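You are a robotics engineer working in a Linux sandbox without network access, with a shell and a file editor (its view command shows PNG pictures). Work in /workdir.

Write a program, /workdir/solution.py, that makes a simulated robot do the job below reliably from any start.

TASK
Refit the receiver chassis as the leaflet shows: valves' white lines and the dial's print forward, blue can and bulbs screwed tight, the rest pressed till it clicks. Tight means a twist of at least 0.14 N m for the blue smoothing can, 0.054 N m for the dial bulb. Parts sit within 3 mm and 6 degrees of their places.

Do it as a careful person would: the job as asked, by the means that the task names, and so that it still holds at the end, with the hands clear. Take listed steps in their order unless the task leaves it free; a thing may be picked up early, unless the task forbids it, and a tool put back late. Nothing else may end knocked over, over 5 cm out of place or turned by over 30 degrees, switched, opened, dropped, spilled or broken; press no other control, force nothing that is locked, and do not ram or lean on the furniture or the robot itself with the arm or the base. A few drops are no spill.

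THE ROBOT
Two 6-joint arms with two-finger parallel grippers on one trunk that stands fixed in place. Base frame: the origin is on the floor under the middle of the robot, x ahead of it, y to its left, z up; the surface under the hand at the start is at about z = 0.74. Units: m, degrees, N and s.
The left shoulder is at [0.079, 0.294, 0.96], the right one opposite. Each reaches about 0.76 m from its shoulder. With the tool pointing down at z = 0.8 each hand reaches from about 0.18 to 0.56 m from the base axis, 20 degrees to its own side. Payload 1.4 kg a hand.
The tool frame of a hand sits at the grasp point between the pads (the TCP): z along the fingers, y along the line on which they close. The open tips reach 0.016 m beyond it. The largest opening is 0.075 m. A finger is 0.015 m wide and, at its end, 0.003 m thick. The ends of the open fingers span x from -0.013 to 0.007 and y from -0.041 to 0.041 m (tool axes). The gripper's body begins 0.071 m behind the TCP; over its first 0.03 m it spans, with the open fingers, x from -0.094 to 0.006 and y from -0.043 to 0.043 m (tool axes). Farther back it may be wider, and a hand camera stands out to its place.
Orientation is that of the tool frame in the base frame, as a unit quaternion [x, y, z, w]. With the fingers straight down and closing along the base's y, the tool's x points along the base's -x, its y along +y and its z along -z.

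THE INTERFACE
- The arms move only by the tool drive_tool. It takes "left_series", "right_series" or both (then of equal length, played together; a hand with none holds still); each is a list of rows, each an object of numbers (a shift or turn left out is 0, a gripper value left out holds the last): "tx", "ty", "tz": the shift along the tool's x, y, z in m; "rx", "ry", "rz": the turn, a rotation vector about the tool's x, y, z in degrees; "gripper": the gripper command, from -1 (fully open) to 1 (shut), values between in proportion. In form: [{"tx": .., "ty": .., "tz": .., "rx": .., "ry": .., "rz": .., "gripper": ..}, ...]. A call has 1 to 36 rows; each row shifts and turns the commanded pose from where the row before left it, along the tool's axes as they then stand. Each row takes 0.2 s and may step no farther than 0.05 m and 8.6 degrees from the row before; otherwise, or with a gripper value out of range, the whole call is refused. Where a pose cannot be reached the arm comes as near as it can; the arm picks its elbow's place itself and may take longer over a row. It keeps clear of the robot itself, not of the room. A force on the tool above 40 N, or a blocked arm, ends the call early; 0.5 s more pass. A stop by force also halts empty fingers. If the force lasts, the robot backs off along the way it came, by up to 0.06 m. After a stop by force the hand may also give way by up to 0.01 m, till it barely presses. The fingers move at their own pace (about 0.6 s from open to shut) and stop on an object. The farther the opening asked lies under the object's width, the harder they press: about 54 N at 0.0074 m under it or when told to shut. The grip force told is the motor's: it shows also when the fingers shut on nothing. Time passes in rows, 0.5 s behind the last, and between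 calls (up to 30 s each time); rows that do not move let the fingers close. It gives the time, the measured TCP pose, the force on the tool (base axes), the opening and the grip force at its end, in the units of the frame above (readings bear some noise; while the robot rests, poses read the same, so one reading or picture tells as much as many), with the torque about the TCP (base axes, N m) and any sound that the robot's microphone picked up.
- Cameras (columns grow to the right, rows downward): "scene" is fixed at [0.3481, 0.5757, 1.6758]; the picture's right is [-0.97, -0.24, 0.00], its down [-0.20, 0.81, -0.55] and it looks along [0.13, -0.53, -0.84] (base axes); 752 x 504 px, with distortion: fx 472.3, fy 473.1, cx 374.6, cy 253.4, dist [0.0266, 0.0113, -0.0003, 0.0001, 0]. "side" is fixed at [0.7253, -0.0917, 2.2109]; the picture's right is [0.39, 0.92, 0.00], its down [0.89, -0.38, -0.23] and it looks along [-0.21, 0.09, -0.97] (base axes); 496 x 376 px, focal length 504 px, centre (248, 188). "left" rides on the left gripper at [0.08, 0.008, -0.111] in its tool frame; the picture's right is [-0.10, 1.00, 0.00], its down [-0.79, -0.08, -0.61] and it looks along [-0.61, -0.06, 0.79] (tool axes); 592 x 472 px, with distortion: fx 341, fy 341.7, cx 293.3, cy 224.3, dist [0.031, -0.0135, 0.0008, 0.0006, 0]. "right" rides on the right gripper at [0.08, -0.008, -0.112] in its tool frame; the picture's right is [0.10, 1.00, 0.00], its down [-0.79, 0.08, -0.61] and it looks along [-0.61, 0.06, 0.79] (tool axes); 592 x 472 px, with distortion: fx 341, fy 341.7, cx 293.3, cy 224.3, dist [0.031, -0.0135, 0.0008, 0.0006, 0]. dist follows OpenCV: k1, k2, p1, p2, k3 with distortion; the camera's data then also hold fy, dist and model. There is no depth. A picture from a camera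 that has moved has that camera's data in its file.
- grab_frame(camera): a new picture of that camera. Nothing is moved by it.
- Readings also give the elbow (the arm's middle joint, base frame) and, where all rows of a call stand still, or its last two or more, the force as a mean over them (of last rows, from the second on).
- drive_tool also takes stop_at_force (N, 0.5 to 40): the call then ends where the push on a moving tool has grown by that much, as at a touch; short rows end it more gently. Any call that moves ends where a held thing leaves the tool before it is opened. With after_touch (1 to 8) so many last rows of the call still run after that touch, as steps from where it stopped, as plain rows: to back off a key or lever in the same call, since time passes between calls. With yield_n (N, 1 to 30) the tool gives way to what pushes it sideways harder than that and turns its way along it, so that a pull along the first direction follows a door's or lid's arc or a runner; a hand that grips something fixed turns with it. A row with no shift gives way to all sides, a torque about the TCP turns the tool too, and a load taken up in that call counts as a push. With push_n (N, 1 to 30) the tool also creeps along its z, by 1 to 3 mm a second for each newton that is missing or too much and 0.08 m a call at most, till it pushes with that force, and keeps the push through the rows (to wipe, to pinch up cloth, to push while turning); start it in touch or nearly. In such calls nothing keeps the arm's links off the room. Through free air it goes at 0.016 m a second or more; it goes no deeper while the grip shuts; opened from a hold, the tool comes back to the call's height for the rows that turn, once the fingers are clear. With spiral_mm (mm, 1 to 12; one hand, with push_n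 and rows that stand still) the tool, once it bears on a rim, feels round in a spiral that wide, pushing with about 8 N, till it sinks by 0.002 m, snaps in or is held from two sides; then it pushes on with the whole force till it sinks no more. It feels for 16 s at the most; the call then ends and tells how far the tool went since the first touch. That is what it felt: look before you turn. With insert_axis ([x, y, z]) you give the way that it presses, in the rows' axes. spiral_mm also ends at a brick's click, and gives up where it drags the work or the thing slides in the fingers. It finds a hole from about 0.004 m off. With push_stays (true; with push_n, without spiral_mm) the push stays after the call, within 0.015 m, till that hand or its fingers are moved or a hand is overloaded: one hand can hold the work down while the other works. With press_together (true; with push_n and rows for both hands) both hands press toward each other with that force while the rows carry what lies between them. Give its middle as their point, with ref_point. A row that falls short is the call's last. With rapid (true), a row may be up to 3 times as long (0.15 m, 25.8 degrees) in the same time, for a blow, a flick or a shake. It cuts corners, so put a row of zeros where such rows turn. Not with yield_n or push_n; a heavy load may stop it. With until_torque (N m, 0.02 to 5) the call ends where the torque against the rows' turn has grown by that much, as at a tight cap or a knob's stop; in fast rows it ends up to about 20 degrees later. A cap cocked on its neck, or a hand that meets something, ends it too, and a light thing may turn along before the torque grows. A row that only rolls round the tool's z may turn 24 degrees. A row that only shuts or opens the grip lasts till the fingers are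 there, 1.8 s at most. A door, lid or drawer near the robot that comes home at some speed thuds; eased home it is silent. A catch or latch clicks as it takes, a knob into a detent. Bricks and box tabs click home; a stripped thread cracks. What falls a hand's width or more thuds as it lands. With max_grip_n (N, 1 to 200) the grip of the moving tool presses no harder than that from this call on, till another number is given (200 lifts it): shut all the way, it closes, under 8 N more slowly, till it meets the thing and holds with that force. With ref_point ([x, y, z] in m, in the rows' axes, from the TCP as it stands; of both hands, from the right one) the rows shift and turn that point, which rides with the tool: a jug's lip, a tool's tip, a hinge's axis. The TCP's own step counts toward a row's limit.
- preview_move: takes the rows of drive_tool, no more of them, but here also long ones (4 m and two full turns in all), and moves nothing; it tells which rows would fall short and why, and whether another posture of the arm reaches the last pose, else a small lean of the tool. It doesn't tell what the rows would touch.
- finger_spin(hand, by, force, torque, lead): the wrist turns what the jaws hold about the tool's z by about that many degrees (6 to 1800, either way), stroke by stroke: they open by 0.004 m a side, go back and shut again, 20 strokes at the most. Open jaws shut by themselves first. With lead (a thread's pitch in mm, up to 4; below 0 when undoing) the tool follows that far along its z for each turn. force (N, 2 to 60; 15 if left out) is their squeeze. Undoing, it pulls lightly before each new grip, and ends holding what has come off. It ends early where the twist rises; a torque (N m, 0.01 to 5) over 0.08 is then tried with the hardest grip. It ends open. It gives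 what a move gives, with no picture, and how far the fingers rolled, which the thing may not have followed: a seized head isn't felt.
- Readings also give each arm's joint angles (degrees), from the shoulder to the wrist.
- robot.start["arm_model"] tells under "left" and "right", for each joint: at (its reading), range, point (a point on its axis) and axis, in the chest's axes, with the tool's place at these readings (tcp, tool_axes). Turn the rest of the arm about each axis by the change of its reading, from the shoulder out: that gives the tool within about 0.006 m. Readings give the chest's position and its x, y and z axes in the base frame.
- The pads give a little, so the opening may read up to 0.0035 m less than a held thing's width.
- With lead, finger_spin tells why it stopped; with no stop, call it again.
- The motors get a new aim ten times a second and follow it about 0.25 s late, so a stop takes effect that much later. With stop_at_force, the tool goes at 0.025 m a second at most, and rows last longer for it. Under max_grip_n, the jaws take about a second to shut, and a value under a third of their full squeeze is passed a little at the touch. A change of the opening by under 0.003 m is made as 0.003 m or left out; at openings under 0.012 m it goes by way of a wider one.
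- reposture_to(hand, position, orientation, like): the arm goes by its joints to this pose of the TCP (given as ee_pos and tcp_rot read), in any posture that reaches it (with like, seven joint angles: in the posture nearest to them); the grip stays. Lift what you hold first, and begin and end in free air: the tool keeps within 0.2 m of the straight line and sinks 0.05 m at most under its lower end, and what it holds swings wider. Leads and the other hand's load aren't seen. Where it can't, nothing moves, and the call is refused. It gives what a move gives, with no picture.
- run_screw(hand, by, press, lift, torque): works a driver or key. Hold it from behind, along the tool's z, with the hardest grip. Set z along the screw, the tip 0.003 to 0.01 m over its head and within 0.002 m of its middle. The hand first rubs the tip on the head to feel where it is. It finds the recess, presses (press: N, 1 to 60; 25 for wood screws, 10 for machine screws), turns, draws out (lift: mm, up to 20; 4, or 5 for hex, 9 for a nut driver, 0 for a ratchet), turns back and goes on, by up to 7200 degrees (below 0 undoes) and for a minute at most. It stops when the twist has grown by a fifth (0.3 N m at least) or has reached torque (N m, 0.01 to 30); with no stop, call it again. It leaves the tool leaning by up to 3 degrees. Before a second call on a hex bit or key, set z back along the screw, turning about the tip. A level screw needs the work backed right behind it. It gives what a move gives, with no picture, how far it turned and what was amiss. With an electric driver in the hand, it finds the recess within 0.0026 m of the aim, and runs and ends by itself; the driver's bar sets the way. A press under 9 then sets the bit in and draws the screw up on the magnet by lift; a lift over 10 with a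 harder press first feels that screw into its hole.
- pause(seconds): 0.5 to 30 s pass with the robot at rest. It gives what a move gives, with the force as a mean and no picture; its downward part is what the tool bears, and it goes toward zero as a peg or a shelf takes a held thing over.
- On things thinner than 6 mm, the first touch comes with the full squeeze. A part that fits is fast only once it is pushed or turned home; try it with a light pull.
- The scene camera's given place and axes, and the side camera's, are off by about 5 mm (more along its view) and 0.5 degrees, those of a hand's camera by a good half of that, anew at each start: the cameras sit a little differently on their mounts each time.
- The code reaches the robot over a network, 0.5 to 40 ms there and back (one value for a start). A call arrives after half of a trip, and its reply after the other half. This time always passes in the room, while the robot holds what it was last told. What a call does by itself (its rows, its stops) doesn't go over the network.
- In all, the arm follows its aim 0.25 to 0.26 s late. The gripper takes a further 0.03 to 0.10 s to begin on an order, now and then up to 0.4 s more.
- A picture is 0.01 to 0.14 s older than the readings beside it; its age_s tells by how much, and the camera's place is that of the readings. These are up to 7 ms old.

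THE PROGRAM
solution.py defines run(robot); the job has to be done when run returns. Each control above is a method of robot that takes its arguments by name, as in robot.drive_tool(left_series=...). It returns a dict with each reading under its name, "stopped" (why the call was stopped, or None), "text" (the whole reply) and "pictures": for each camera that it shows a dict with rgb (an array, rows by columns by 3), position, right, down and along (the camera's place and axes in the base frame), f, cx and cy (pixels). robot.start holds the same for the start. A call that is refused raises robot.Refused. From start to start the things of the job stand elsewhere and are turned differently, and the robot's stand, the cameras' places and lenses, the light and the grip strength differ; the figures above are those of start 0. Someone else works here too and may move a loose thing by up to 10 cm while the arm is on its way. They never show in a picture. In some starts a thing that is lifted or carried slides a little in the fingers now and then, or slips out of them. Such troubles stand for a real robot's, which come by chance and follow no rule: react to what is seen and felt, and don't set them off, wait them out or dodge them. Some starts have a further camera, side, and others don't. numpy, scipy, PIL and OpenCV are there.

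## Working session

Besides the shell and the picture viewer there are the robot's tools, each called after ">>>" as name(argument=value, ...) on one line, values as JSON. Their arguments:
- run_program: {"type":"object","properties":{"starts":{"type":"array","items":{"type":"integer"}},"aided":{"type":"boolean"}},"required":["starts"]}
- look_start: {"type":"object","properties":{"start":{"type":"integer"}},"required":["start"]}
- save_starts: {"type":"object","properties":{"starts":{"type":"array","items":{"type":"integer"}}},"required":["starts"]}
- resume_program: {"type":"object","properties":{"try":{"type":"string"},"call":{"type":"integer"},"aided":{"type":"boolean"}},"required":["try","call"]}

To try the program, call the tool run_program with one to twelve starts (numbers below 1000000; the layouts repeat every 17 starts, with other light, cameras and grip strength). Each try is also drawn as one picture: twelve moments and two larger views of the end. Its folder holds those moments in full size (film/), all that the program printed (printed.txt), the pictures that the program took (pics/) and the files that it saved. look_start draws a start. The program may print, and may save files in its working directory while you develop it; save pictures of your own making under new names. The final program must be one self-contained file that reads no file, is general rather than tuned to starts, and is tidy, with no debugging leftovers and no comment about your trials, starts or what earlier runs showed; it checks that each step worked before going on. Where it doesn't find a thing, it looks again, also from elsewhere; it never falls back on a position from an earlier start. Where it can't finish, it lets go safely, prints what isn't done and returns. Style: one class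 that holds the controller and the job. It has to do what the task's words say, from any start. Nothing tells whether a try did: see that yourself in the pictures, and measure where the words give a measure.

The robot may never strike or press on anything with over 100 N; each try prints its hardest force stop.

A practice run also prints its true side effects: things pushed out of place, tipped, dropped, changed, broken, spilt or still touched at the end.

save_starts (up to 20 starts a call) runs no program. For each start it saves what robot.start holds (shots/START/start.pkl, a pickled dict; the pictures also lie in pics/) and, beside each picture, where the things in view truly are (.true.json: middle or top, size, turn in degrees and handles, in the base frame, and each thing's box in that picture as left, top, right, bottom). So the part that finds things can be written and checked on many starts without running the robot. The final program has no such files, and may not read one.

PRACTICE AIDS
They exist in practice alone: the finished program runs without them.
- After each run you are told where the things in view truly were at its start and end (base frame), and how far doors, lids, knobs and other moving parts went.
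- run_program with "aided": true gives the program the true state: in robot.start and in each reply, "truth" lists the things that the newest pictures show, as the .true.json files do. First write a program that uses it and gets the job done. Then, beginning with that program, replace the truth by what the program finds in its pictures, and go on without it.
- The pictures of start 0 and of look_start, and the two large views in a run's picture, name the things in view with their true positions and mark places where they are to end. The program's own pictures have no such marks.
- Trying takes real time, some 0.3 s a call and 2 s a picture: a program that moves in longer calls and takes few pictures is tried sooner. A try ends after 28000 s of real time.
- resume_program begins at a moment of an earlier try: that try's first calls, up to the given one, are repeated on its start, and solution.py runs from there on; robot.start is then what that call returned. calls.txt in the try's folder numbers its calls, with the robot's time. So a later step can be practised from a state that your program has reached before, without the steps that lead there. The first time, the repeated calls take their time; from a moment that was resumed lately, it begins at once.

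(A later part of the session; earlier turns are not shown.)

```bash
cd /workdir && sed -n 345,408p src/a_geom.py; cat src/c0_head.py src/c_track.py src/d_move.py
```

```text
ARM_SPREAD = np.r_[np.array([0.7, 0.7, 1, 1.5, 1.8, 2, 0.05, 0.1, 0.3, 0.7]) * DEG, [2.5 * MM] * 3, [0.7 * DEG] * 3]
PLAY = np.array([1.5, 1.5, 1.5, 0.3, 0.3, 0.3])
STIFFNESS = np.array([80, 80, 80, 10, 10, 10]) * DEG
STRETCHED = 20  # the least angle asked of an elbow
WIGGLE = np.array([0.6, 0.9, -0.9, 1.2, 1.2, 1.2])


def make_arm(model, chest):
    real = [0, 1, 3, 4, 5, 6]
    u, _, v = np.linalg.svd(np.array(model["tool_axes"]).T)
    return Data(real=real, at=np.array(model["at"])[real], range=np.array(model["range"])[real],
                points=carry(chest, np.array(model["point"])[real]),
                axes=unit(np.array(model["axis"])[real]) @ chest[:3, :3].T,
                tool=chest @ frame(u @ v, model["tcp"]))


def chain(arm, joints):
    """The tool's pose, and each joint's axis and a point on it."""
    pose, axes, points = np.eye(4), [], []
    for axis, point, angle in zip(arm.axes, arm.points, (joints - arm.at) * DEG):
        axes.append(pose[:3, :3] @ axis)
        points.append(carry(pose, point))
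        turn = rot(axis * angle)
        pose = pose @ frame(turn, point - turn @ point)
    return pose @ arm.tool, np.array(axes), np.array(points)


def joint_terms(arm, joints):
    """Each joint's error is a fixed offset plus a sag under the weight beyond it."""
    tool, axes, points = chain(arm, joints)
    places = np.vstack([points[1:], carry(tool, (-0.044, 0, -0.09))])
    weights = 9.81 * np.triu(np.tile([0, 1.2, 0.9, 0.4, 0.4, 0.6], (6, 1)))
    lever = weights @ places - weights.sum(1)[:, None] * points
    load = lever[:, 0] * axes[:, 1] - lever[:, 1] * axes[:, 0]
    return np.hstack([np.eye(6), np.diag(load)[:, 1:5]])


def solve_arm(arm, pose):
    """The joint angles for a tool pose, and the degrees to spare (below 0: out of reach)."""
    wrist = carry(pose, (-0.044, 0, -0.1663))
    out = wrist - arm.points[0]
    swing = np.arctan2(out[1], out[0])
    local = rot(-swing * UP) @ pose[:3, :3]
    lean, pitch = np.arcsin(np.clip(local[1, 2], -1, 1)), np.arctan2(local[0, 2], local[2, 2]) % (2 * np.pi)
    roll = yaw_of((rot((0, pitch, 0)) @ rot((-lean, 0, 0))).T @ local)
    far = np.hypot(out[0], out[1]) - 0.02 - 0.074 * np.sin(pitch)
    high = wrist[2] - arm.points[1, 2] - 0.074 * np.cos(pitch)
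    upper, fore = length(np.diff(arm.points[1:4], axis=0))
    cosine = (far ** 2 + high ** 2 - upper ** 2 - fore ** 2) / (2 * upper * fore)
    bend = np.arccos(np.clip(cosine, -1, 1))
    shoulder = (np.arctan2(far, high) - np.arctan2(fore * np.sin(bend), upper + fore * np.cos(bend))) / DEG
    elbow, side = bend / DEG + 13.76, -np.sign(arm.axes[0, 2])
    joints = np.array([-side * swing / DEG, shoulder, elbow, pitch / DEG - shoulder - elbow,
                       90 + side * lean / DEG, -side * roll])
    stretch = (upper + fore - np.hypot(far, high)) / MM
    return joints, min((joints - arm.range[:, 0]).min(), (arm.range[:, 1] - joints).min(), stretch / 2)


def limb(arm, pose):
    """Points along the arm from the elbow to the tool."""
    points = np.vstack([chain(arm, solve_arm(arm, pose)[0])[2][2:], pose[:3, 3]])
    return np.linspace(points[:-1], points[1:], 6).reshape(-1, 3)




class Trouble(Exception):
    """A step did not work out."""


class Halted(Trouble):
    """An arm did not get to where it was sent."""


class ChassisRefit:
    """Sees the bench, drives both arms and fits the parts in the leaflet's order."""

    def __init__(self, robot):
        self.robot = robot
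        self.nodes, self.arms, self.cov = {}, {}, np.zeros((0, 0))
        self.done, self.threaded, self.missed, self.astray = set(), set(), set(), set()
        self.sounds, self.entered, self.grasp = "", None, None
        self.unread = {name for name in PARTS if "valve" in name}
        self.seats = {name: spec.seat for name, spec in PARTS.items()}
        start = robot.start
        chest = frame(np.array(start["chest axes"]).T, start["chest position"])
        self.add("bench", None, level((0.6, 0, TABLE_Z)), BENCH, (10, 10, 0, 0, 0, 0.5))
        self.fixed = [camera for camera in ("scene", "side") if camera in start["pictures"]]
        for camera in self.fixed:
            view = make_view(start["pictures"][camera], camera)
            self.add(view.camera, None, view.pose, spread=(4, 4, 7, 0.4, 0.4, 0.4))
        for hand in HANDS:
            arm = self.arms[hand] = make_arm(start["arm_model"][hand], chest)
            arm.slot, arm.errors = self.new_slot(len(ARM_SPREAD)), ARM_ERRORS.copy()
            self.cov[arm.slot, arm.slot] = np.diag(ARM_SPREAD ** 2)
            arm.aim = arm.read = reading(start, hand)
            arm.mount = inv(arm.read) @ make_view(start["pictures"][hand], hand).pose
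            arm.holds, arm.droop, arm.doubt = None, np.zeros(6), 1.0
            self.add(hand + " flange", hand, np.eye(4), spread=(1.2, 1.2, 1.2, 0.2, 0.2, 0.2))
            self.add(hand + " hand", hand + " flange", np.eye(4), PALM, PLAY)
            self.add(hand + " camera", hand + " hand", arm.mount, spread=(2.5, 2.5, 3, 0.3, 0.3, 0.3))
        for name, spec in FIXTURES.items():
            self.add(name, None, NOWHERE, spec.shape)
            for child, hole in RACKS.get(name, {}).items():
                self.add(child, name, level(np.r_[hole, HOLE_FLOOR] * MM), self.shape_of(child), (0.6, 0.6, 0, 0.5, 0.5, 0))
        self.take(start)

    # ------------------------------------------------------------ belief
    # Things, hands and cameras form a tree of frames. One Kalman filter holds
    # the error of every frame against its parent and the arms' joint errors.

    def add(self, name, parent, local, shape=(), spread=(0,) * 6):
        """Enter a frame, or enter it anew, with a spread in mm and degrees."""
        if name in self.nodes:
            slot = self.nodes[name].slot
            self.cov[slot] = self.cov[:, slot] = 0
        else:
            slot = self.new_slot(6)
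        self.nodes[name] = Data(parent=parent, local=local, shape=shape, slot=slot)
        self.loosen(name, spread)

    def new_slot(self, size):
        self.cov = np.pad(self.cov, (0, size))
        return slice(len(self.cov) - size, len(self.cov))

    def loosen(self, name, spread, axes=np.eye(4)):
        """Doubt a frame by so many mm and degrees more, along and about the given axes."""
        slot, root = self.nodes[name].slot, adjoint(axes) * spread * np.repeat([MM, DEG], 3)
        self.cov[slot, slot] += root @ root.T

    def pose(self, name, change=None):
        """Where a frame is in the room, optionally under a change of the belief."""
        if name is None:
            return np.eye(4)
        if name in HANDS:
            arm = self.arms[name]
            return self.true_tool(name, arm.read, arm.joints, 0 if change is None else change[arm.slot])
        node = self.nodes[name]
        pose = self.pose(node.parent, change) @ node.local
        return pose if change is None else pose @ nudge(change[node.slot])

    def twist(self, name):
        """How a frame moves in the room for each entry of the belief."""
        out = np.zeros((6, len(self.cov)))
        if name in HANDS:
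            arm = self.arms[name]
            _, axes, points = chain(arm, arm.joints)
            by_joints = np.hstack([np.cross(points, axes), axes]).T @ joint_terms(arm, arm.joints)
            out[:, arm.slot] = np.hstack([by_joints, adjoint(level(arm.points[0]))])
        elif name is not None:
            out = self.twist(self.nodes[name].parent)
            out[:, self.nodes[name].slot] = adjoint(self.pose(name))
        return out

    def true_tool(self, hand, read, joints, change=0):
        """Where the tool truly is when the motors read this pose."""
        arm = self.arms[hand]
        errors, foot = arm.errors + change, level(arm.points[0])
        bent = chain(arm, joints + joint_terms(arm, joints) @ errors[:10] / DEG)[0]
        return foot @ nudge(errors[10:]) @ inv(foot) @ bent @ inv(chain(arm, joints)[0]) @ read

    def adopt(self, fit):
        for node in self.nodes.values():
            node.local = node.local @ nudge(fit.change[node.slot])
        for arm in self.arms.values():
            arm.errors = arm.errors + fit.change[arm.slot]
        self.cov = (fit.cov + fit.cov.T) / 2

    # ------------------------------------------------------------ fitting shapes to pictures

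    def scene_for(self, view, change=None):
        camera = inv(self.pose(view.camera, change))
        return {name: (node.shape, camera @ self.pose(name, change))
                for name, node in self.nodes.items() if len(node.shape)}

    def edges_of(self, view, names, change=None, spacing=4):
        scene = self.scene_for(view, change)
        found = {name: expected_edges(view, scene, name, spacing) for name in names}
        found = {name: edges for name, edges in found.items() if edges}
        if sum(len(edges.points) for edges in found.values()) < 10:
            return None
        keys = vars(next(iter(found.values())))
        edges = Data(**{key: np.concatenate([vars(e)[key] for e in found.values()]) for key in keys})
        edges.thing = np.repeat(np.arange(len(found)), [len(e.points) for e in found.values()])
        edges.names = list(found)
        edges.twists = [self.twist(name) - self.twist(view.camera) for name in found]
        return edges

    def placed(self, view, edges, change):
        """The edge points in the camera, and how they move there with the belief."""
        camera = inv(self.pose(view.camera, change))
        points = np.zeros_like(edges.points)
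        moves = np.zeros(points.shape + (len(self.cov),))
        for k, (name, twist) in enumerate(zip(edges.names, edges.twists)):
            own = edges.thing == k
            room = carry(self.pose(name, change), edges.points[own])
            lever = np.cross(np.eye(3)[:, None], room).transpose(1, 2, 0)
            points[own], moves[own] = carry(camera, room), camera[:3, :3] @ (twist[:3] + lever @ twist[3:])
        return points, moves

    def guesses(self, view, edges, count):
        """Try a grid over what the belief leaves open; the best separate changes."""
        points, moves = self.placed(view, edges, None)
        values, vectors = np.linalg.eigh(self.cov)
        root = vectors * np.sqrt(np.maximum(values, 0))
        flow = (lens_slope(view, points) @ moves @ root).reshape(-1, len(root))
        power, modes = np.linalg.eigh(flow.T @ flow / len(points))
        size, modes = np.sqrt(np.maximum(power[::-1][:4], 1e-9)), root @ modes[:, ::-1][:, :4]
        step = 2.0
        while np.prod(2 * (3.2 * size // step) + 1) > 40000:
            step *= 1.1
        axes = [np.arange(-(3.2 * s // step), 3.2 * s // step + 1) * step for s in size]
        grid = np.stack(np.meshgrid(*axes), -1).reshape(-1, 4)
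        grid = grid[length(grid / size) < 4]
        pick = np.unique(np.linspace(0, len(points) - 1, 160).astype(int))
        few = Data(normals=edges.normals[pick].astype(np.float32), step=edges.step[pick].astype(np.float32))
        soft = softened(view, step / 2.5) if step > 2.5 else view
        shifts = (moves[pick] @ modes / size).transpose(0, 2, 1)
        score = []
        for part in np.array_split(grid, len(grid) // 2000 + 1):
            pixels = project(view, (points[pick, None] + part @ shifts).astype(np.float32))
            score.append(edges.weight[pick] @ edge_response(soft, few, pixels, strict=True)[1])
        score = np.concatenate(score) / edges.weight[pick].sum() - 0.003 * length(grid / size) ** 2
        best, floor = [], score.max() - 0.4 * abs(score.max())
        while len(best) < count and score.max() >= floor:
            top = grid[score.argmax()]
            best.append(modes @ (top / size))
            score[length(grid - top) < 2.6 * step] = -9
        return best

    def refine(self, view, edges, change, reaches):
        """Pull the edges onto the picture's, weighing that against the belief."""
        for reach in reaches:
            points, moves = self.placed(view, edges, change)
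            offset, sure = match_edges(view, edges, project(view, points), reach)
            rows = (edges.normals[:, None] @ lens_slope(view, points) @ moves)[:, 0]
            wanted, left = offset + rows @ change, offset
            for scale in (0.6 * reach, 0.4 * reach, 0.25 * reach):
                weight = sure * edges.weight / (1 + (left / scale) ** 2) ** 2
                weight = weight / (0.5 + weight.sum() / 120)
                known = rows.T * weight
                cov = np.linalg.solve(np.eye(len(self.cov)) + self.cov @ known @ rows, self.cov)
                change = cov @ known @ wanted
                left = wanted - rows @ change
        agree = sure * np.exp(-0.5 * left ** 2) * edges.weight
        counts = np.bincount(edges.thing, edges.weight)
        return Data(change=change, cov=cov, score=agree.sum() / counts.sum(), count=counts.sum(),
                    each=dict(zip(edges.names, np.bincount(edges.thing, agree) / counts)),
                    counts=dict(zip(edges.names, counts)))

    def fit(self, view, names, tries=4, spacing=4):
        """The best fit of the named things to the picture; None if out of sight."""
        edges = self.edges_of(view, names, spacing=spacing)
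        if edges is None:
            return None
        fits = [self.refine(view, edges, guess, (5, 3, 3)) for guess in self.guesses(view, edges, tries)]
        best = max(fits, key=lambda fit: fit.score)
        edges = self.edges_of(view, names, best.change, spacing * 0.75)
        return self.refine(view, edges, best.change, (4, 3, 2.5)) if edges else None

    # ------------------------------------------------------------ moving

    def take(self, reply, hands=HANDS):
        """Take in new readings. The farther a hand has moved, the less is known of its play."""
        self.reply, self.sounds = reply, self.sounds + str(reply.get("heard", ""))
        for hand in hands:
            arm = self.arms[hand]
            moved = as_six(inv(arm.read) @ reading(reply, hand))
            arm.read, arm.gap = reading(reply, hand), reply[hand + "_finger_gap"]
            arm.joints = np.array(reply[hand + "_joint angles"])[arm.real]
            kept = np.exp(-length(moved[:3]) / 0.04 - length(moved[3:]) / 0.3)
            arm.droop, arm.doubt = arm.droop * kept ** 0.15, 1 - (1 - arm.doubt) * kept ** 0.3
            node = self.nodes[hand + " hand"]
            node.local = nudge(kept * as_six(node.local))
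            self.cov[node.slot] *= kept
            self.cov[:, node.slot] *= kept
            self.loosen(hand + " hand", PLAY * np.sqrt(1.2 - kept ** 2))
            for side, name in zip(FINGERS, fingers_of(hand)):
                self.add(name, hand + " hand", level((0, side * arm.gap / 2, 0)), FINGERS[side])

    def aim_for(self, hand, pose):
        """What to ask of the motors for the hand truly to be at this pose."""
        arm = self.arms[hand]
        wanted = pose @ inv(self.nodes[hand + " flange"].local @ self.nodes[hand + " hand"].local)
        aim = wanted @ inv(self.true_tool(hand, arm.read, arm.joints)) @ arm.read
        for _ in range(3):
            aim = wanted @ inv(self.true_tool(hand, aim, solve_arm(arm, aim)[0])) @ aim
        return aim @ nudge(arm.droop)

    def drive(self, hand, aims, gap=None, **options):
        """Send the arm through these motor poses, one row each; False if it is stopped on the way."""
        arm = self.arms[hand]
        for _ in range(2):
            aims = [bent(arm, aim) for aim in aims]
            aims = [aim for a, b in zip([arm.aim] + aims, aims) for aim in straight(a, b, 0.048, 8.4)]
        for first in range(0, len(aims), 36):
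            rows, last = [], arm.aim
            for aim in aims[first:first + 36]:
                step = as_six(inv(last) @ aim) / np.repeat([1, DEG], 3)
                rows.append(dict(zip(("tx", "ty", "tz", "rx", "ry", "rz"), step.tolist())))
                if gap is not None:
                    rows[-1]["gripper"] = float(np.clip(1 - 2 * gap / 0.075, -1, 1))
                last = aim
            self.take(self.robot.drive_tool(**{hand + "_series": rows}, **options), [hand])
            arm.aim = last
            if self.reply["stopped"] or "out of reach" in self.reply["text"]:
                self.hold_still(hand)
                break
        self.check_grip(hand)
        return arm.aim is aims[-1]

    def hold_still(self, hand):
        """After a call that was cut short, give the arms a known command again: where they are."""
        self.take(self.reply)
        for arm in self.arms.values():
            arm.aim = bent(arm, arm.read)
        aim = self.arms[hand].aim
        with suppress(self.robot.Refused):
            self.take(self.robot.reposture_to(
                hand=hand, position=aim[:3, 3].tolist(), like=list(self.reply[hand + "_joint angles"]),
                orientation=Rotation.from_matrix(aim[:3, :3]).as_quat().tolist()))

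    def move(self, hand, pose, gap=None, step=0.012):
        """Bring the hand straight to a true pose in free air."""
        arm, aim = self.arms[hand], self.aim_for(hand, pose)
        foot = aim @ self.nodes[arm.holds].local if arm.holds else aim
        self.settle(hand, straight(arm.aim, eased(arm, aim, foot[:3, 3], 1.2), step, 3), gap)

    def settle(self, hand, aims, gap=None, before=()):
        """Go through these motor poses to rest in free air, and learn how far the arm droops there."""
        arm = self.arms[hand]
        if not self.drive(hand, [*before, *shaken(arm, aims)], gap):
            raise Halted(f"the {hand} arm was stopped on its way")
        if apart(arm.read, arm.aim)[0] < 14:
            arm.droop = arm.droop + arm.doubt * (as_six(inv(arm.read) @ arm.aim) - arm.droop)
            arm.doubt = 0.5

    def set_gap(self, hand, gap, force=200):
        return self.drive(hand, [self.arms[hand].aim], gap, max_grip_n=force)

    def obstacles(self, but=()):
        return [(node.shape, inv(self.pose(name))) for name, node in self.nodes.items()
                if len(node.shape) and name not in but and not (node.parent or "").startswith(HANDS)]

    def carried_points(self, hand, gap):
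        points, held = hand_points(gap), self.arms[hand].holds
        if held:
            points = np.vstack([points, carry(self.nodes[held].local, outline_points(PARTS[held].shape, 6))])
        return points

    def travel(self, hand, pose, gap=None):
        """Go to a true pose through free air, by the lowest way that keeps clear of all things."""
        arm = self.arms[hand]
        obstacles = self.obstacles()
        points = self.carried_points(hand, max(arm.gap, gap or 0))
        goal = self.aim_for(hand, pose)
        goal = raised(arm, goal, goal[2, 3])

        def room(aims):
            true = [self.true_tool(hand, aim, solve_arm(arm, aim)[0]) for aim in aims]
            return np.array([clearance(obstacles, carry(tool, points)) for tool in true])

        best = None
        for rise in (None, 0.0, 0.02, 0.04, 0.07, 0.1, 0.13, 0.16):
            ends = [arm.aim, goal]
            if rise is not None:
                ends = [raised(arm, end, max(arm.aim[2, 3], goal[2, 3]) + rise) for end in ends]
            legs = [(straight, arm.aim, ends[0]), (partial(swung, arm), *ends), (straight, ends[1], goal)]
            way = [arm.aim] + [aim for make, a, b in legs for aim in make(a, b, 0.012, 5)]
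            free = room(way)
            walked = np.cumsum([0] + [length(b[:3, 3] - a[:3, 3]) for a, b in zip(way, way[1:])])
            wanted = np.minimum(np.minimum(free[0] + 0.2 * walked, free[-1] + 0.2 * (walked[-1] - walked)), 0.022)
            spare = (free - wanted).min()
            if best is None or spare > best[0]:
                best = spare, legs
            if spare > -0.003:
                break
        aims = []
        for (make, a, b), step in zip(best[1], (0.02, 0.035, 0.02)):
            if length(as_six(inv(a) @ b)) > 1e-4:
                aims += make(a, b, step) + [b]
        self.settle(hand, [goal], gap, aims[:-1])

    def park(self, hand):
        rest = frame(leaning(0, 15), (0.26, 0.31 if hand == "left" else -0.31, 0.98))
        if apart(self.pose(hand + " hand"), rest)[0] > 40:
            self.travel(hand, rest)
```

```bash
cd /workdir && cat src/e_look.py src/f_find.py src/g_plan.py
```

```text
    # ------------------------------------------------------------ looking

    def picture(self, camera):
        reply = self.robot.grab_frame(camera=camera)
        self.sounds += str(reply.get("heard", ""))
        return make_view(reply["pictures"][camera], camera)

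    def standing(self):
        """The things that are on the bench, not in a hand."""
        return [name for name, node in self.nodes.items()
                if len(node.shape) and not (node.parent or "").startswith(HANDS)]

    def update(self, view, names, least=0.3, **options):
        """Fit the things to the picture and believe the result if it is good."""
        fit = self.fit(view, names, **options)
        if fit is None or fit.score < least:
            return None
        self.adopt(fit)
        return fit

    def trial(self, view, names, doubted, spread, axes=np.eye(4)):
        """The fit that results if one frame is doubted more; the belief stays as it is."""
        kept = self.cov.copy()
        self.loosen(doubted, spread, axes)
        fit, self.cov = self.fit(view, names), kept
        return fit

    def follow(self, view, name):
        """Find a held part again: as it sat in the fingers, or shifted if that fits clearly better."""
        self.loosen(name, (0.2, 0, 0.2, 0, 0.7, 0), self.pivot(name))
        fit = self.fit(view, [name])
        for spread, gain in ((SLIDE, 0.08), (SWIVEL, 0.18)):
            if fit and name != self.entered:
                moved = self.trial(view, [name], name, spread, self.pivot(name))
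                if moved and moved.score > max(fit.score + gain, 0.35):
                    fit, view.slid = moved, True
        if fit and fit.score > 0.25:
            self.adopt(fit)
            view.seen[name] = fit.score

    def pivot(self, name):
        """A frame in a held part at the spot between the pads: y along the jaws, z up the part."""
        hand = inv(self.nodes[name].local)
        return level(carry(hand, (-4 * MM, 0, PARTS[name].pad * MM)), heading_of(hand[:, 1]) - 90)

    def look(self, hand, patient=True):
        """Take a picture with a hand's camera and bring the belief up to it."""
        view = self.picture(hand)
        self.update(view, fingers_of(hand), 0.45)
        things = [name for name in self.standing() if name not in ("bench", "leaflet")]
        fit = self.fit(view, things)
        if fit and fit.score < 0.45:
            fit = self.trial(view, things, hand + " hand", 3 * PLAY)
        view.seen = {name: 0 for name in things if fit and fit.counts.get(name, 0) > 12}
        view.missing, view.slid = set(), False
        if fit and fit.score > 0.35:
            self.adopt(fit)
            view.seen = {name: fit.each[name] for name in view.seen}
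            for name in things:
                if fit.counts.get(name, 0) > 40 and view.seen[name] < 0.35 and self.nodes[name].parent is None:
                    self.catch_up(view, name)
        elif fit and patient:  # the arm may still be swinging
            self.take(self.robot.pause(seconds=2.5), [hand])
            return self.look(hand, False)
        for arm in self.arms.values():
            if arm.holds:
                self.follow(view, arm.holds)
        return view

    def catch_up(self, view, name):
        """Follow a thing that has been pushed a little, or note that it is gone."""
        fit = self.trial(view, self.group(name), name, (7, 7, 0, 0, 0, 3))
        if fit and fit.score > max(view.seen[name] + 0.15, 0.45):
            self.adopt(fit)
            view.seen.update(fit.each)
        elif view.seen[name] < 0.2:
            view.missing.add(name)

    def face(self, hand, point, swing=0):
        """Look at a point with a hand's camera, from swing degrees aside of the arm's own way there."""
        arm, other = self.arms[hand], other_than(hand)
        heading = heading_of(point - arm.points[0]) + swing
        obstacles, points = self.obstacles(), self.carried_points(hand, 0.075)
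        avoid = carry(self.pose(other + " hand"), self.carried_points(other, self.arms[other].gap))[::4]
        other_limb, best = limb(self.arms[other], self.arms[other].read), None
        for lean, far in itertools.product(range(5, 60, 10), np.arange(0.26, 0.5, 0.04)):
            sight = carry(arm.mount, far * unit(np.array([0, -0.3, 1])))
            pose = frame(leaning(heading, lean), point) @ level(-sight)
            own = carry(pose, points)
            worth = min(1, solve_arm(arm, pose)[1] / 10, (own[:, 2].min() - TABLE_Z - 0.1) / 0.03,
                        clearance(obstacles, own) / 0.035, (cdist(own[::4], avoid).min() - 0.06) / 0.06,
                        (cdist(limb(arm, pose), other_limb).min() - 0.12) / 0.06)
            worth -= abs(lean - 25) / 200 + far
            if best is None or worth > best[0]:
                best = worth, pose
        with suppress(Halted):
            self.travel(hand, best[1], None if arm.holds else 0.075)
        return self.look(hand)

    # ------------------------------------------------------------ finding things

    def group(self, name):
        """A thing and what stands in it."""
        return [name] + [child for child, node in self.nodes.items() if node.parent == name]

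    def known(self, name):
        return bool(self.pose(name)[2, 3] > 0)

    def shape_of(self, name):
        """A part's shape; a valve's is without its white line till that has been seen."""
        return PARTS[name].shape[:-2] if name in self.unread else PARTS[name].shape

    def middle(self, name):
        return carry(self.pose(name), middle_of(self.nodes[name].shape))

    def sightings(self, view, name, places, spread):
        """Whatever in the picture looks like the thing, in the fields around these places, the best first."""
        node, kept, found = self.nodes[name], self.cov.copy(), []
        for twin, (shape, pose) in self.scene_for(view).items():
            if shape is node.shape and twin != name and self.known(twin) and pose[2, 3] > 0.05:
                view = painted_out(view, carry(pose, outline_points(shape, 3)))
        for place in places:
            self.add(name, None, place, node.shape)
            self.loosen(name, spread, inv(place) @ level(self.middle(name)))
            fit = self.fit(view, self.group(name), spacing=3)
            if fit and fit.score > max(0.4, 0.25 + 1.9 / fit.count ** 0.5):
                fit.worth = (fit.score - 0.25) * fit.count ** 0.5
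                fit.node, fit.pose = self.nodes[name], self.pose(name, fit.change)
                found.append(fit)
                if spread is FIELD and fit.score > 0.58 and fit.worth > 4:
                    break
        self.nodes[name], self.cov = node, kept
        return sorted(found, key=lambda fit: -fit.worth)

    def seek(self, view, name, places, spread=FIELD):
        """Believe the best sighting of a thing; True if there is one."""
        for fit in self.sightings(view, name, places, spread)[:1]:
            self.nodes[name] = fit.node
            self.adopt(fit)
            self.loosen(name, np.minimum(spread, (2, 2, 2, 1, 1, 1)))
            return True
        return False

    def inspect(self, hand, name, swing=0):
        """Look closely at where a thing is believed to be; True if it is there."""
        if name == "dial stand":
            swing -= 35
        view = self.face(hand, carry(self.pose(name), UP * 0.03), swing)
        if view.seen.get(name, 0) < 0.35 and not self.seek(view, name, [self.pose(name)]):
            return False
        for valve_name in self.unread & set(self.group(name)):
            self.read_line(view, valve_name)
        return True

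    def sweep(self, hand, name):
        """Search the bench for a thing with a hand's camera, field by field."""
        places = FIXTURES[name].places
        for middle in dict.fromkeys(tuple(place[:3, 3]) for place in places):
            self.nodes[name].local = NOWHERE
            near = [place for place in places if tuple(place[:3, 3]) == middle]
            if self.seek(self.face(hand, np.array(middle)), name, near) and self.inspect(hand, name):
                return
        self.nodes[name].local = NOWHERE

    def overview(self):
        """Pictures of the fixed cameras, with the arms out of the way."""
        for hand in HANDS:
            self.park(hand)
        return [self.picture(camera) for camera in self.fixed]

    def survey(self, doubted=()):
        """Seek from afar whatever is not where it is believed to be, then
        look at that from near by, which also shows each arm's errors."""
        views, first_time = self.overview(), not any(map(self.known, SCREENS))
        for view in views:
            self.update(view, ["bench"])
        lost = {}
        for name in FIXTURES:
            if self.nodes[name].parent is None and not any(self.update(view, self.group(name), 0.42, spacing=3) for view in views):
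                lost[name] = [self.pose(name) @ level((0, 0, 0), yaw) for yaw in (0, -22, 22)] + FIXTURES[name].places
                self.nodes[name].local = NOWHERE
        for name, places in lost.items():
            if not any(self.seek(view, name, places) for view in views):
                self.nodes[name].local = places[0]
        if first_time and all(map(self.known, SCREENS)):
            self.nodes.update(zip(SCREENS, sorted(map(self.nodes.get, SCREENS), key=lambda node: node.local[0, 3])))
        for hand, name in itertools.product(HANDS[::-1], FIXTURES):
            if hand in FIXTURES[name].hands and (name in lost or name in doubted):
                self.park(other_than(hand))
                wanted = name == "chassis" or set(self.group(name)) & set(PARTS)
                if not (self.known(name) and self.inspect(hand, name)) and wanted:
                    self.sweep(hand, name)

    def hunt(self, name):
        """Find a part that has fallen or been put elsewhere, however it lies, from where it was last outward."""
        if "valve" in name:
            self.unread.add(name)
        shape, last = self.shape_of(name), self.pose(name)[:2, 3]
        fields = sorted(itertools.product((0.32, 0.5, 0.68), np.linspace(-0.36, 0.36, 5)), key=lambda xy: length(xy - last))
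        for xy in [last] * self.known(name) + fields:
            field = np.r_[xy, TABLE_Z + 0.015]
            hand = self.nearer_hand(level(field))
            self.add(name, None, NOWHERE, shape)
            self.park(other_than(hand))
            places = [resting(shape, field, *posture) for posture in POSTURES]
            found = self.sightings(self.face(hand, field), name, places, (35, 35, 15, 5, 5, 5))
            obstacles = self.obstacles(but=[name])
            poses = [fit.pose for fit in found if clearance(obstacles, carry(fit.pose, [middle_of(shape)])) > -0.004]
            for _ in range(2):
                near = [length(carry(pose, middle_of(shape)) - carry(poses[0], middle_of(shape))) < 0.035 for pose in poses]
                if poses and self.make_sure(hand, name, list(itertools.compress(poses, near))[:5]):
                    return self.astray.discard(name)
                poses = [pose for pose, tried in zip(poses, near) if not tried]
        raise Trouble(f"the {name} is nowhere to be seen")

    def make_sure(self, hand, name, poses):
        """Look from two more sides at what may be the part in one of these poses; True if it is."""
        point = carry(poses[0], middle_of(self.nodes[name].shape))
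        if (self.seek(self.face(hand, point, 40), name, poses, (7, 7, 7, 5, 5, 5))
                and self.face(hand, self.middle(name), -40).seen.get(name, 0) > 0.38):
            return True
        self.add(name, None, NOWHERE, self.nodes[name].shape)
        return False

    def read_line(self, view, name):
        """Turn a valve in the belief to where the picture shows its white line."""
        scene = self.scene_for(view)
        pose, node = scene[name][1], self.nodes[name]
        angles = np.arange(-180, 180, 2)
        out = -np.c_[np.cos(angles * DEG), np.sin(angles * DEG), 0 * angles]
        rings = [(13.1, 13), (13.1, 15)] + [(15.4, height) for height in (27, 28.5, 30, 38.5, 40, 41.5)]
        points = carry(pose, np.array([out * radius + UP * height for radius, height in rings]) * MM)
        white = sample(view.image, project(view, points)).min(2)
        ridge = (white - np.maximum(np.roll(white, 6, 1), np.roll(white, -6, 1))) / (white + 20)
        shown = ((out @ unit(inv(pose)[:3, 3] * [1, 1, 0]) > 0.45)
                 & (cast(scene, unit(points[4]))[2] == list(scene).index(name)))
        score = np.where(shown, np.percentile(ridge, 30, axis=0), 0)
        if score.max() < 0.15:
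            return
        best = angles[sum(np.roll(score, k) for k in range(-2, 3)).argmax()]
        if name in self.unread or abs(best) > 5:
            self.add(name, node.parent, node.local @ level((0, 0, 0), best), PARTS[name].shape, (1, 1, 0.3, 0.7, 0.7, 4))
            self.unread.discard(name)

    # ------------------------------------------------------------ choosing a grasp

    def seat(self, name, yaw=0.0, height=None):
        """Where a part belongs, or that place at another height over the chassis' foot (mm)."""
        x, y, z = self.seats[name]
        return self.pose("chassis") @ level(np.array([x, y, z if height is None else height]) * MM, yaw)

    def nearer_hand(self, pose):
        return min(HANDS, key=lambda hand: length(pose[:3, 3] - self.arms[hand].points[0]))

    def ease(self, hand, pose, rise, points, obstacles):
        """How well the hand can work from this pose up: 1 with reach and room to spare, below 0 not."""
        arm = self.arms[hand]
        aside = abs(wrap(heading_of(pose[:, 1]) - 90 - heading_of(pose[:3, 3] - arm.points[0])))
        if solve_arm(arm, pose)[1] < -10:
            return -2.0
        aim = self.aim_for(hand, pose) @ inv(nudge(arm.droop))
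        reach = min(solve_arm(arm, shifted(aim, UP * up))[1] for up in (0, rise)) / 10
        tips = length(points * [1, 0, 1]) < 0.025
        room = 1 if reach < 0 else min(clearance(obstacles, carry(pose, points[which]), wanted) / wanted
                                       for which, wanted in ((tips, 0.006), (~tips, 0.011)))
        return min(reach, room) + 0.1 * min(max(reach, room), 1) - 0.1 - aside / 900

    def plan(self, name, hand, goal, keyed, rise):
        """The most upright hold on a part that suits both where it is and where it goes."""
        spec, source = PARTS[name], self.pose(name)
        ease = partial(self.ease, hand, points=hand_points(spec.opening), obstacles=self.obstacles(but=[name]))
        turns, lying = np.array(spec.turns), tilt_of(source) > 25
        leans = sorted(range(-130, 135, 5), key=abs) if lying else range(0, 75, 5)
        best = Data(worth=-np.inf, ease=-np.inf)
        for lean, skew, back in itertools.product(leans, (0,) if lying else spec.skews, spec.backs):
            cost = abs(lean) / 150 + abs(skew) / 70 + back / 200
            if best.worth > 1 - cost:
                continue
            holds = [hold_on(spec, lean, turn, back, 3 * lying) for turn in turns]
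            taking = np.array([ease(source @ level((0, 0, 0), skew) @ hold, 0.04) for hold in holds])
            if taking.max() - cost < best.worth:
                continue
            putting = np.array([ease(goal @ hold, rise) for hold in holds])
            hidden = np.maximum(np.abs(turns) - 45, 0) / 150 * ("valve" in name)  # its line should face the camera
            take, put = ((np.minimum(taking, putting) - hidden).argmax(),) * 2 if keyed else (taking.argmax(), putting.argmax())
            least = min(taking[take], putting[put])
            if least - cost - keyed * hidden[take] > best.worth:
                best = Data(worth=least - cost - keyed * hidden[take], ease=least, hand=hand, hold=holds[take],
                            yaw=turns[put] - turns[take], skew=skew)
        return best

    def plan_fitting(self, name):
        """The best hold that takes a part straight to its place."""
        spec = PARTS[name]
        plan = partial(self.plan, name, goal=self.seat(name), keyed=spec.keyed, rise=(spec.rim + spec.over - spec.seat[2] + 10) * MM)
        own = plan(spec.hand)
        return own if own.ease > 0.1 else max(own, plan(other_than(spec.hand)), key=lambda grasp: grasp.ease)

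    def plan_changing(self, name):
        """A hold that brings an awkward part to a free spot on the mat near the robot: standing, with
        its line the right way if that can be done, or else lying so that it can be stood up next."""
        spec, pose = PARTS[name], self.pose(name)
        shoulder, obstacles = self.arms[spec.hand].points[0], self.obstacles(but=[name, "bench"])
        spots = [np.array([x, y * np.sign(shoulder[1]), TABLE_Z]) for x, y in ((0.32, 0.05), (0.3, 0.13), (0.32, -0.05))]
        spots.sort(key=lambda spot: -clearance(obstacles, spot[None], 0.07))
        keyed = spec.keyed and tilt_of(pose) < 25
        turn = 170 if name in self.unread else wrap(heading_of(spots[0] - shoulder) + 25 - yaw_of(pose))
        goals = [level(spot, yaw_of(pose) + turn * share) for share in ((1, 0.6, 0.3) if keyed else (0,)) for spot in spots[:2]]
        if tilt_of(pose) > 25:
            goals += [resting(spec.shape, spots[0], 90, heading_of(spots[0] - shoulder) + aside) for aside in (0, 50, -50, 100, -100)]
        best = Data(ease=0)
        for goal in goals:
            grasp = self.plan(name, self.nearer_hand(pose), goal, keyed, 0.03)
            grasp.goal = goal @ level((0, 0, 0), grasp.yaw)
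            best = max(best, grasp, key=lambda tried: tried.ease)
            if best.ease > 0.3:
                break
        if best.ease <= 0:
            raise Trouble(f"the {name} lies where the fingers cannot take it")
        return best

    def plan_turning(self, name):
        """The hold on a screwed part from which the nearer hand can turn it well and far clockwise."""
        spec, place = PARTS[name], self.seat(name)
        hand = self.nearer_hand(place)
        ease = partial(self.ease, hand, points=hand_points(spec.opening), obstacles=self.obstacles(but=[name]))
        best = Data(worth=-np.inf)
        for lean in range(0, 55, 5):
            worth = [ease(place @ hold_on(spec, lean, turn), 0.01) for turn in spec.turns]
            for steps in range(4, 25):
                span = np.min([np.roll(worth, k) for k in range(steps + 1)], 0) - 2.5 / steps - lean / 150
                if span.max() > best.worth:
                    best = Data(worth=span.max(), hand=hand, hold=hold_on(spec, lean, spec.turns[span.argmax()]), yaw=0,
                                skew=0, sweep=7.5 * steps)
        return best
```

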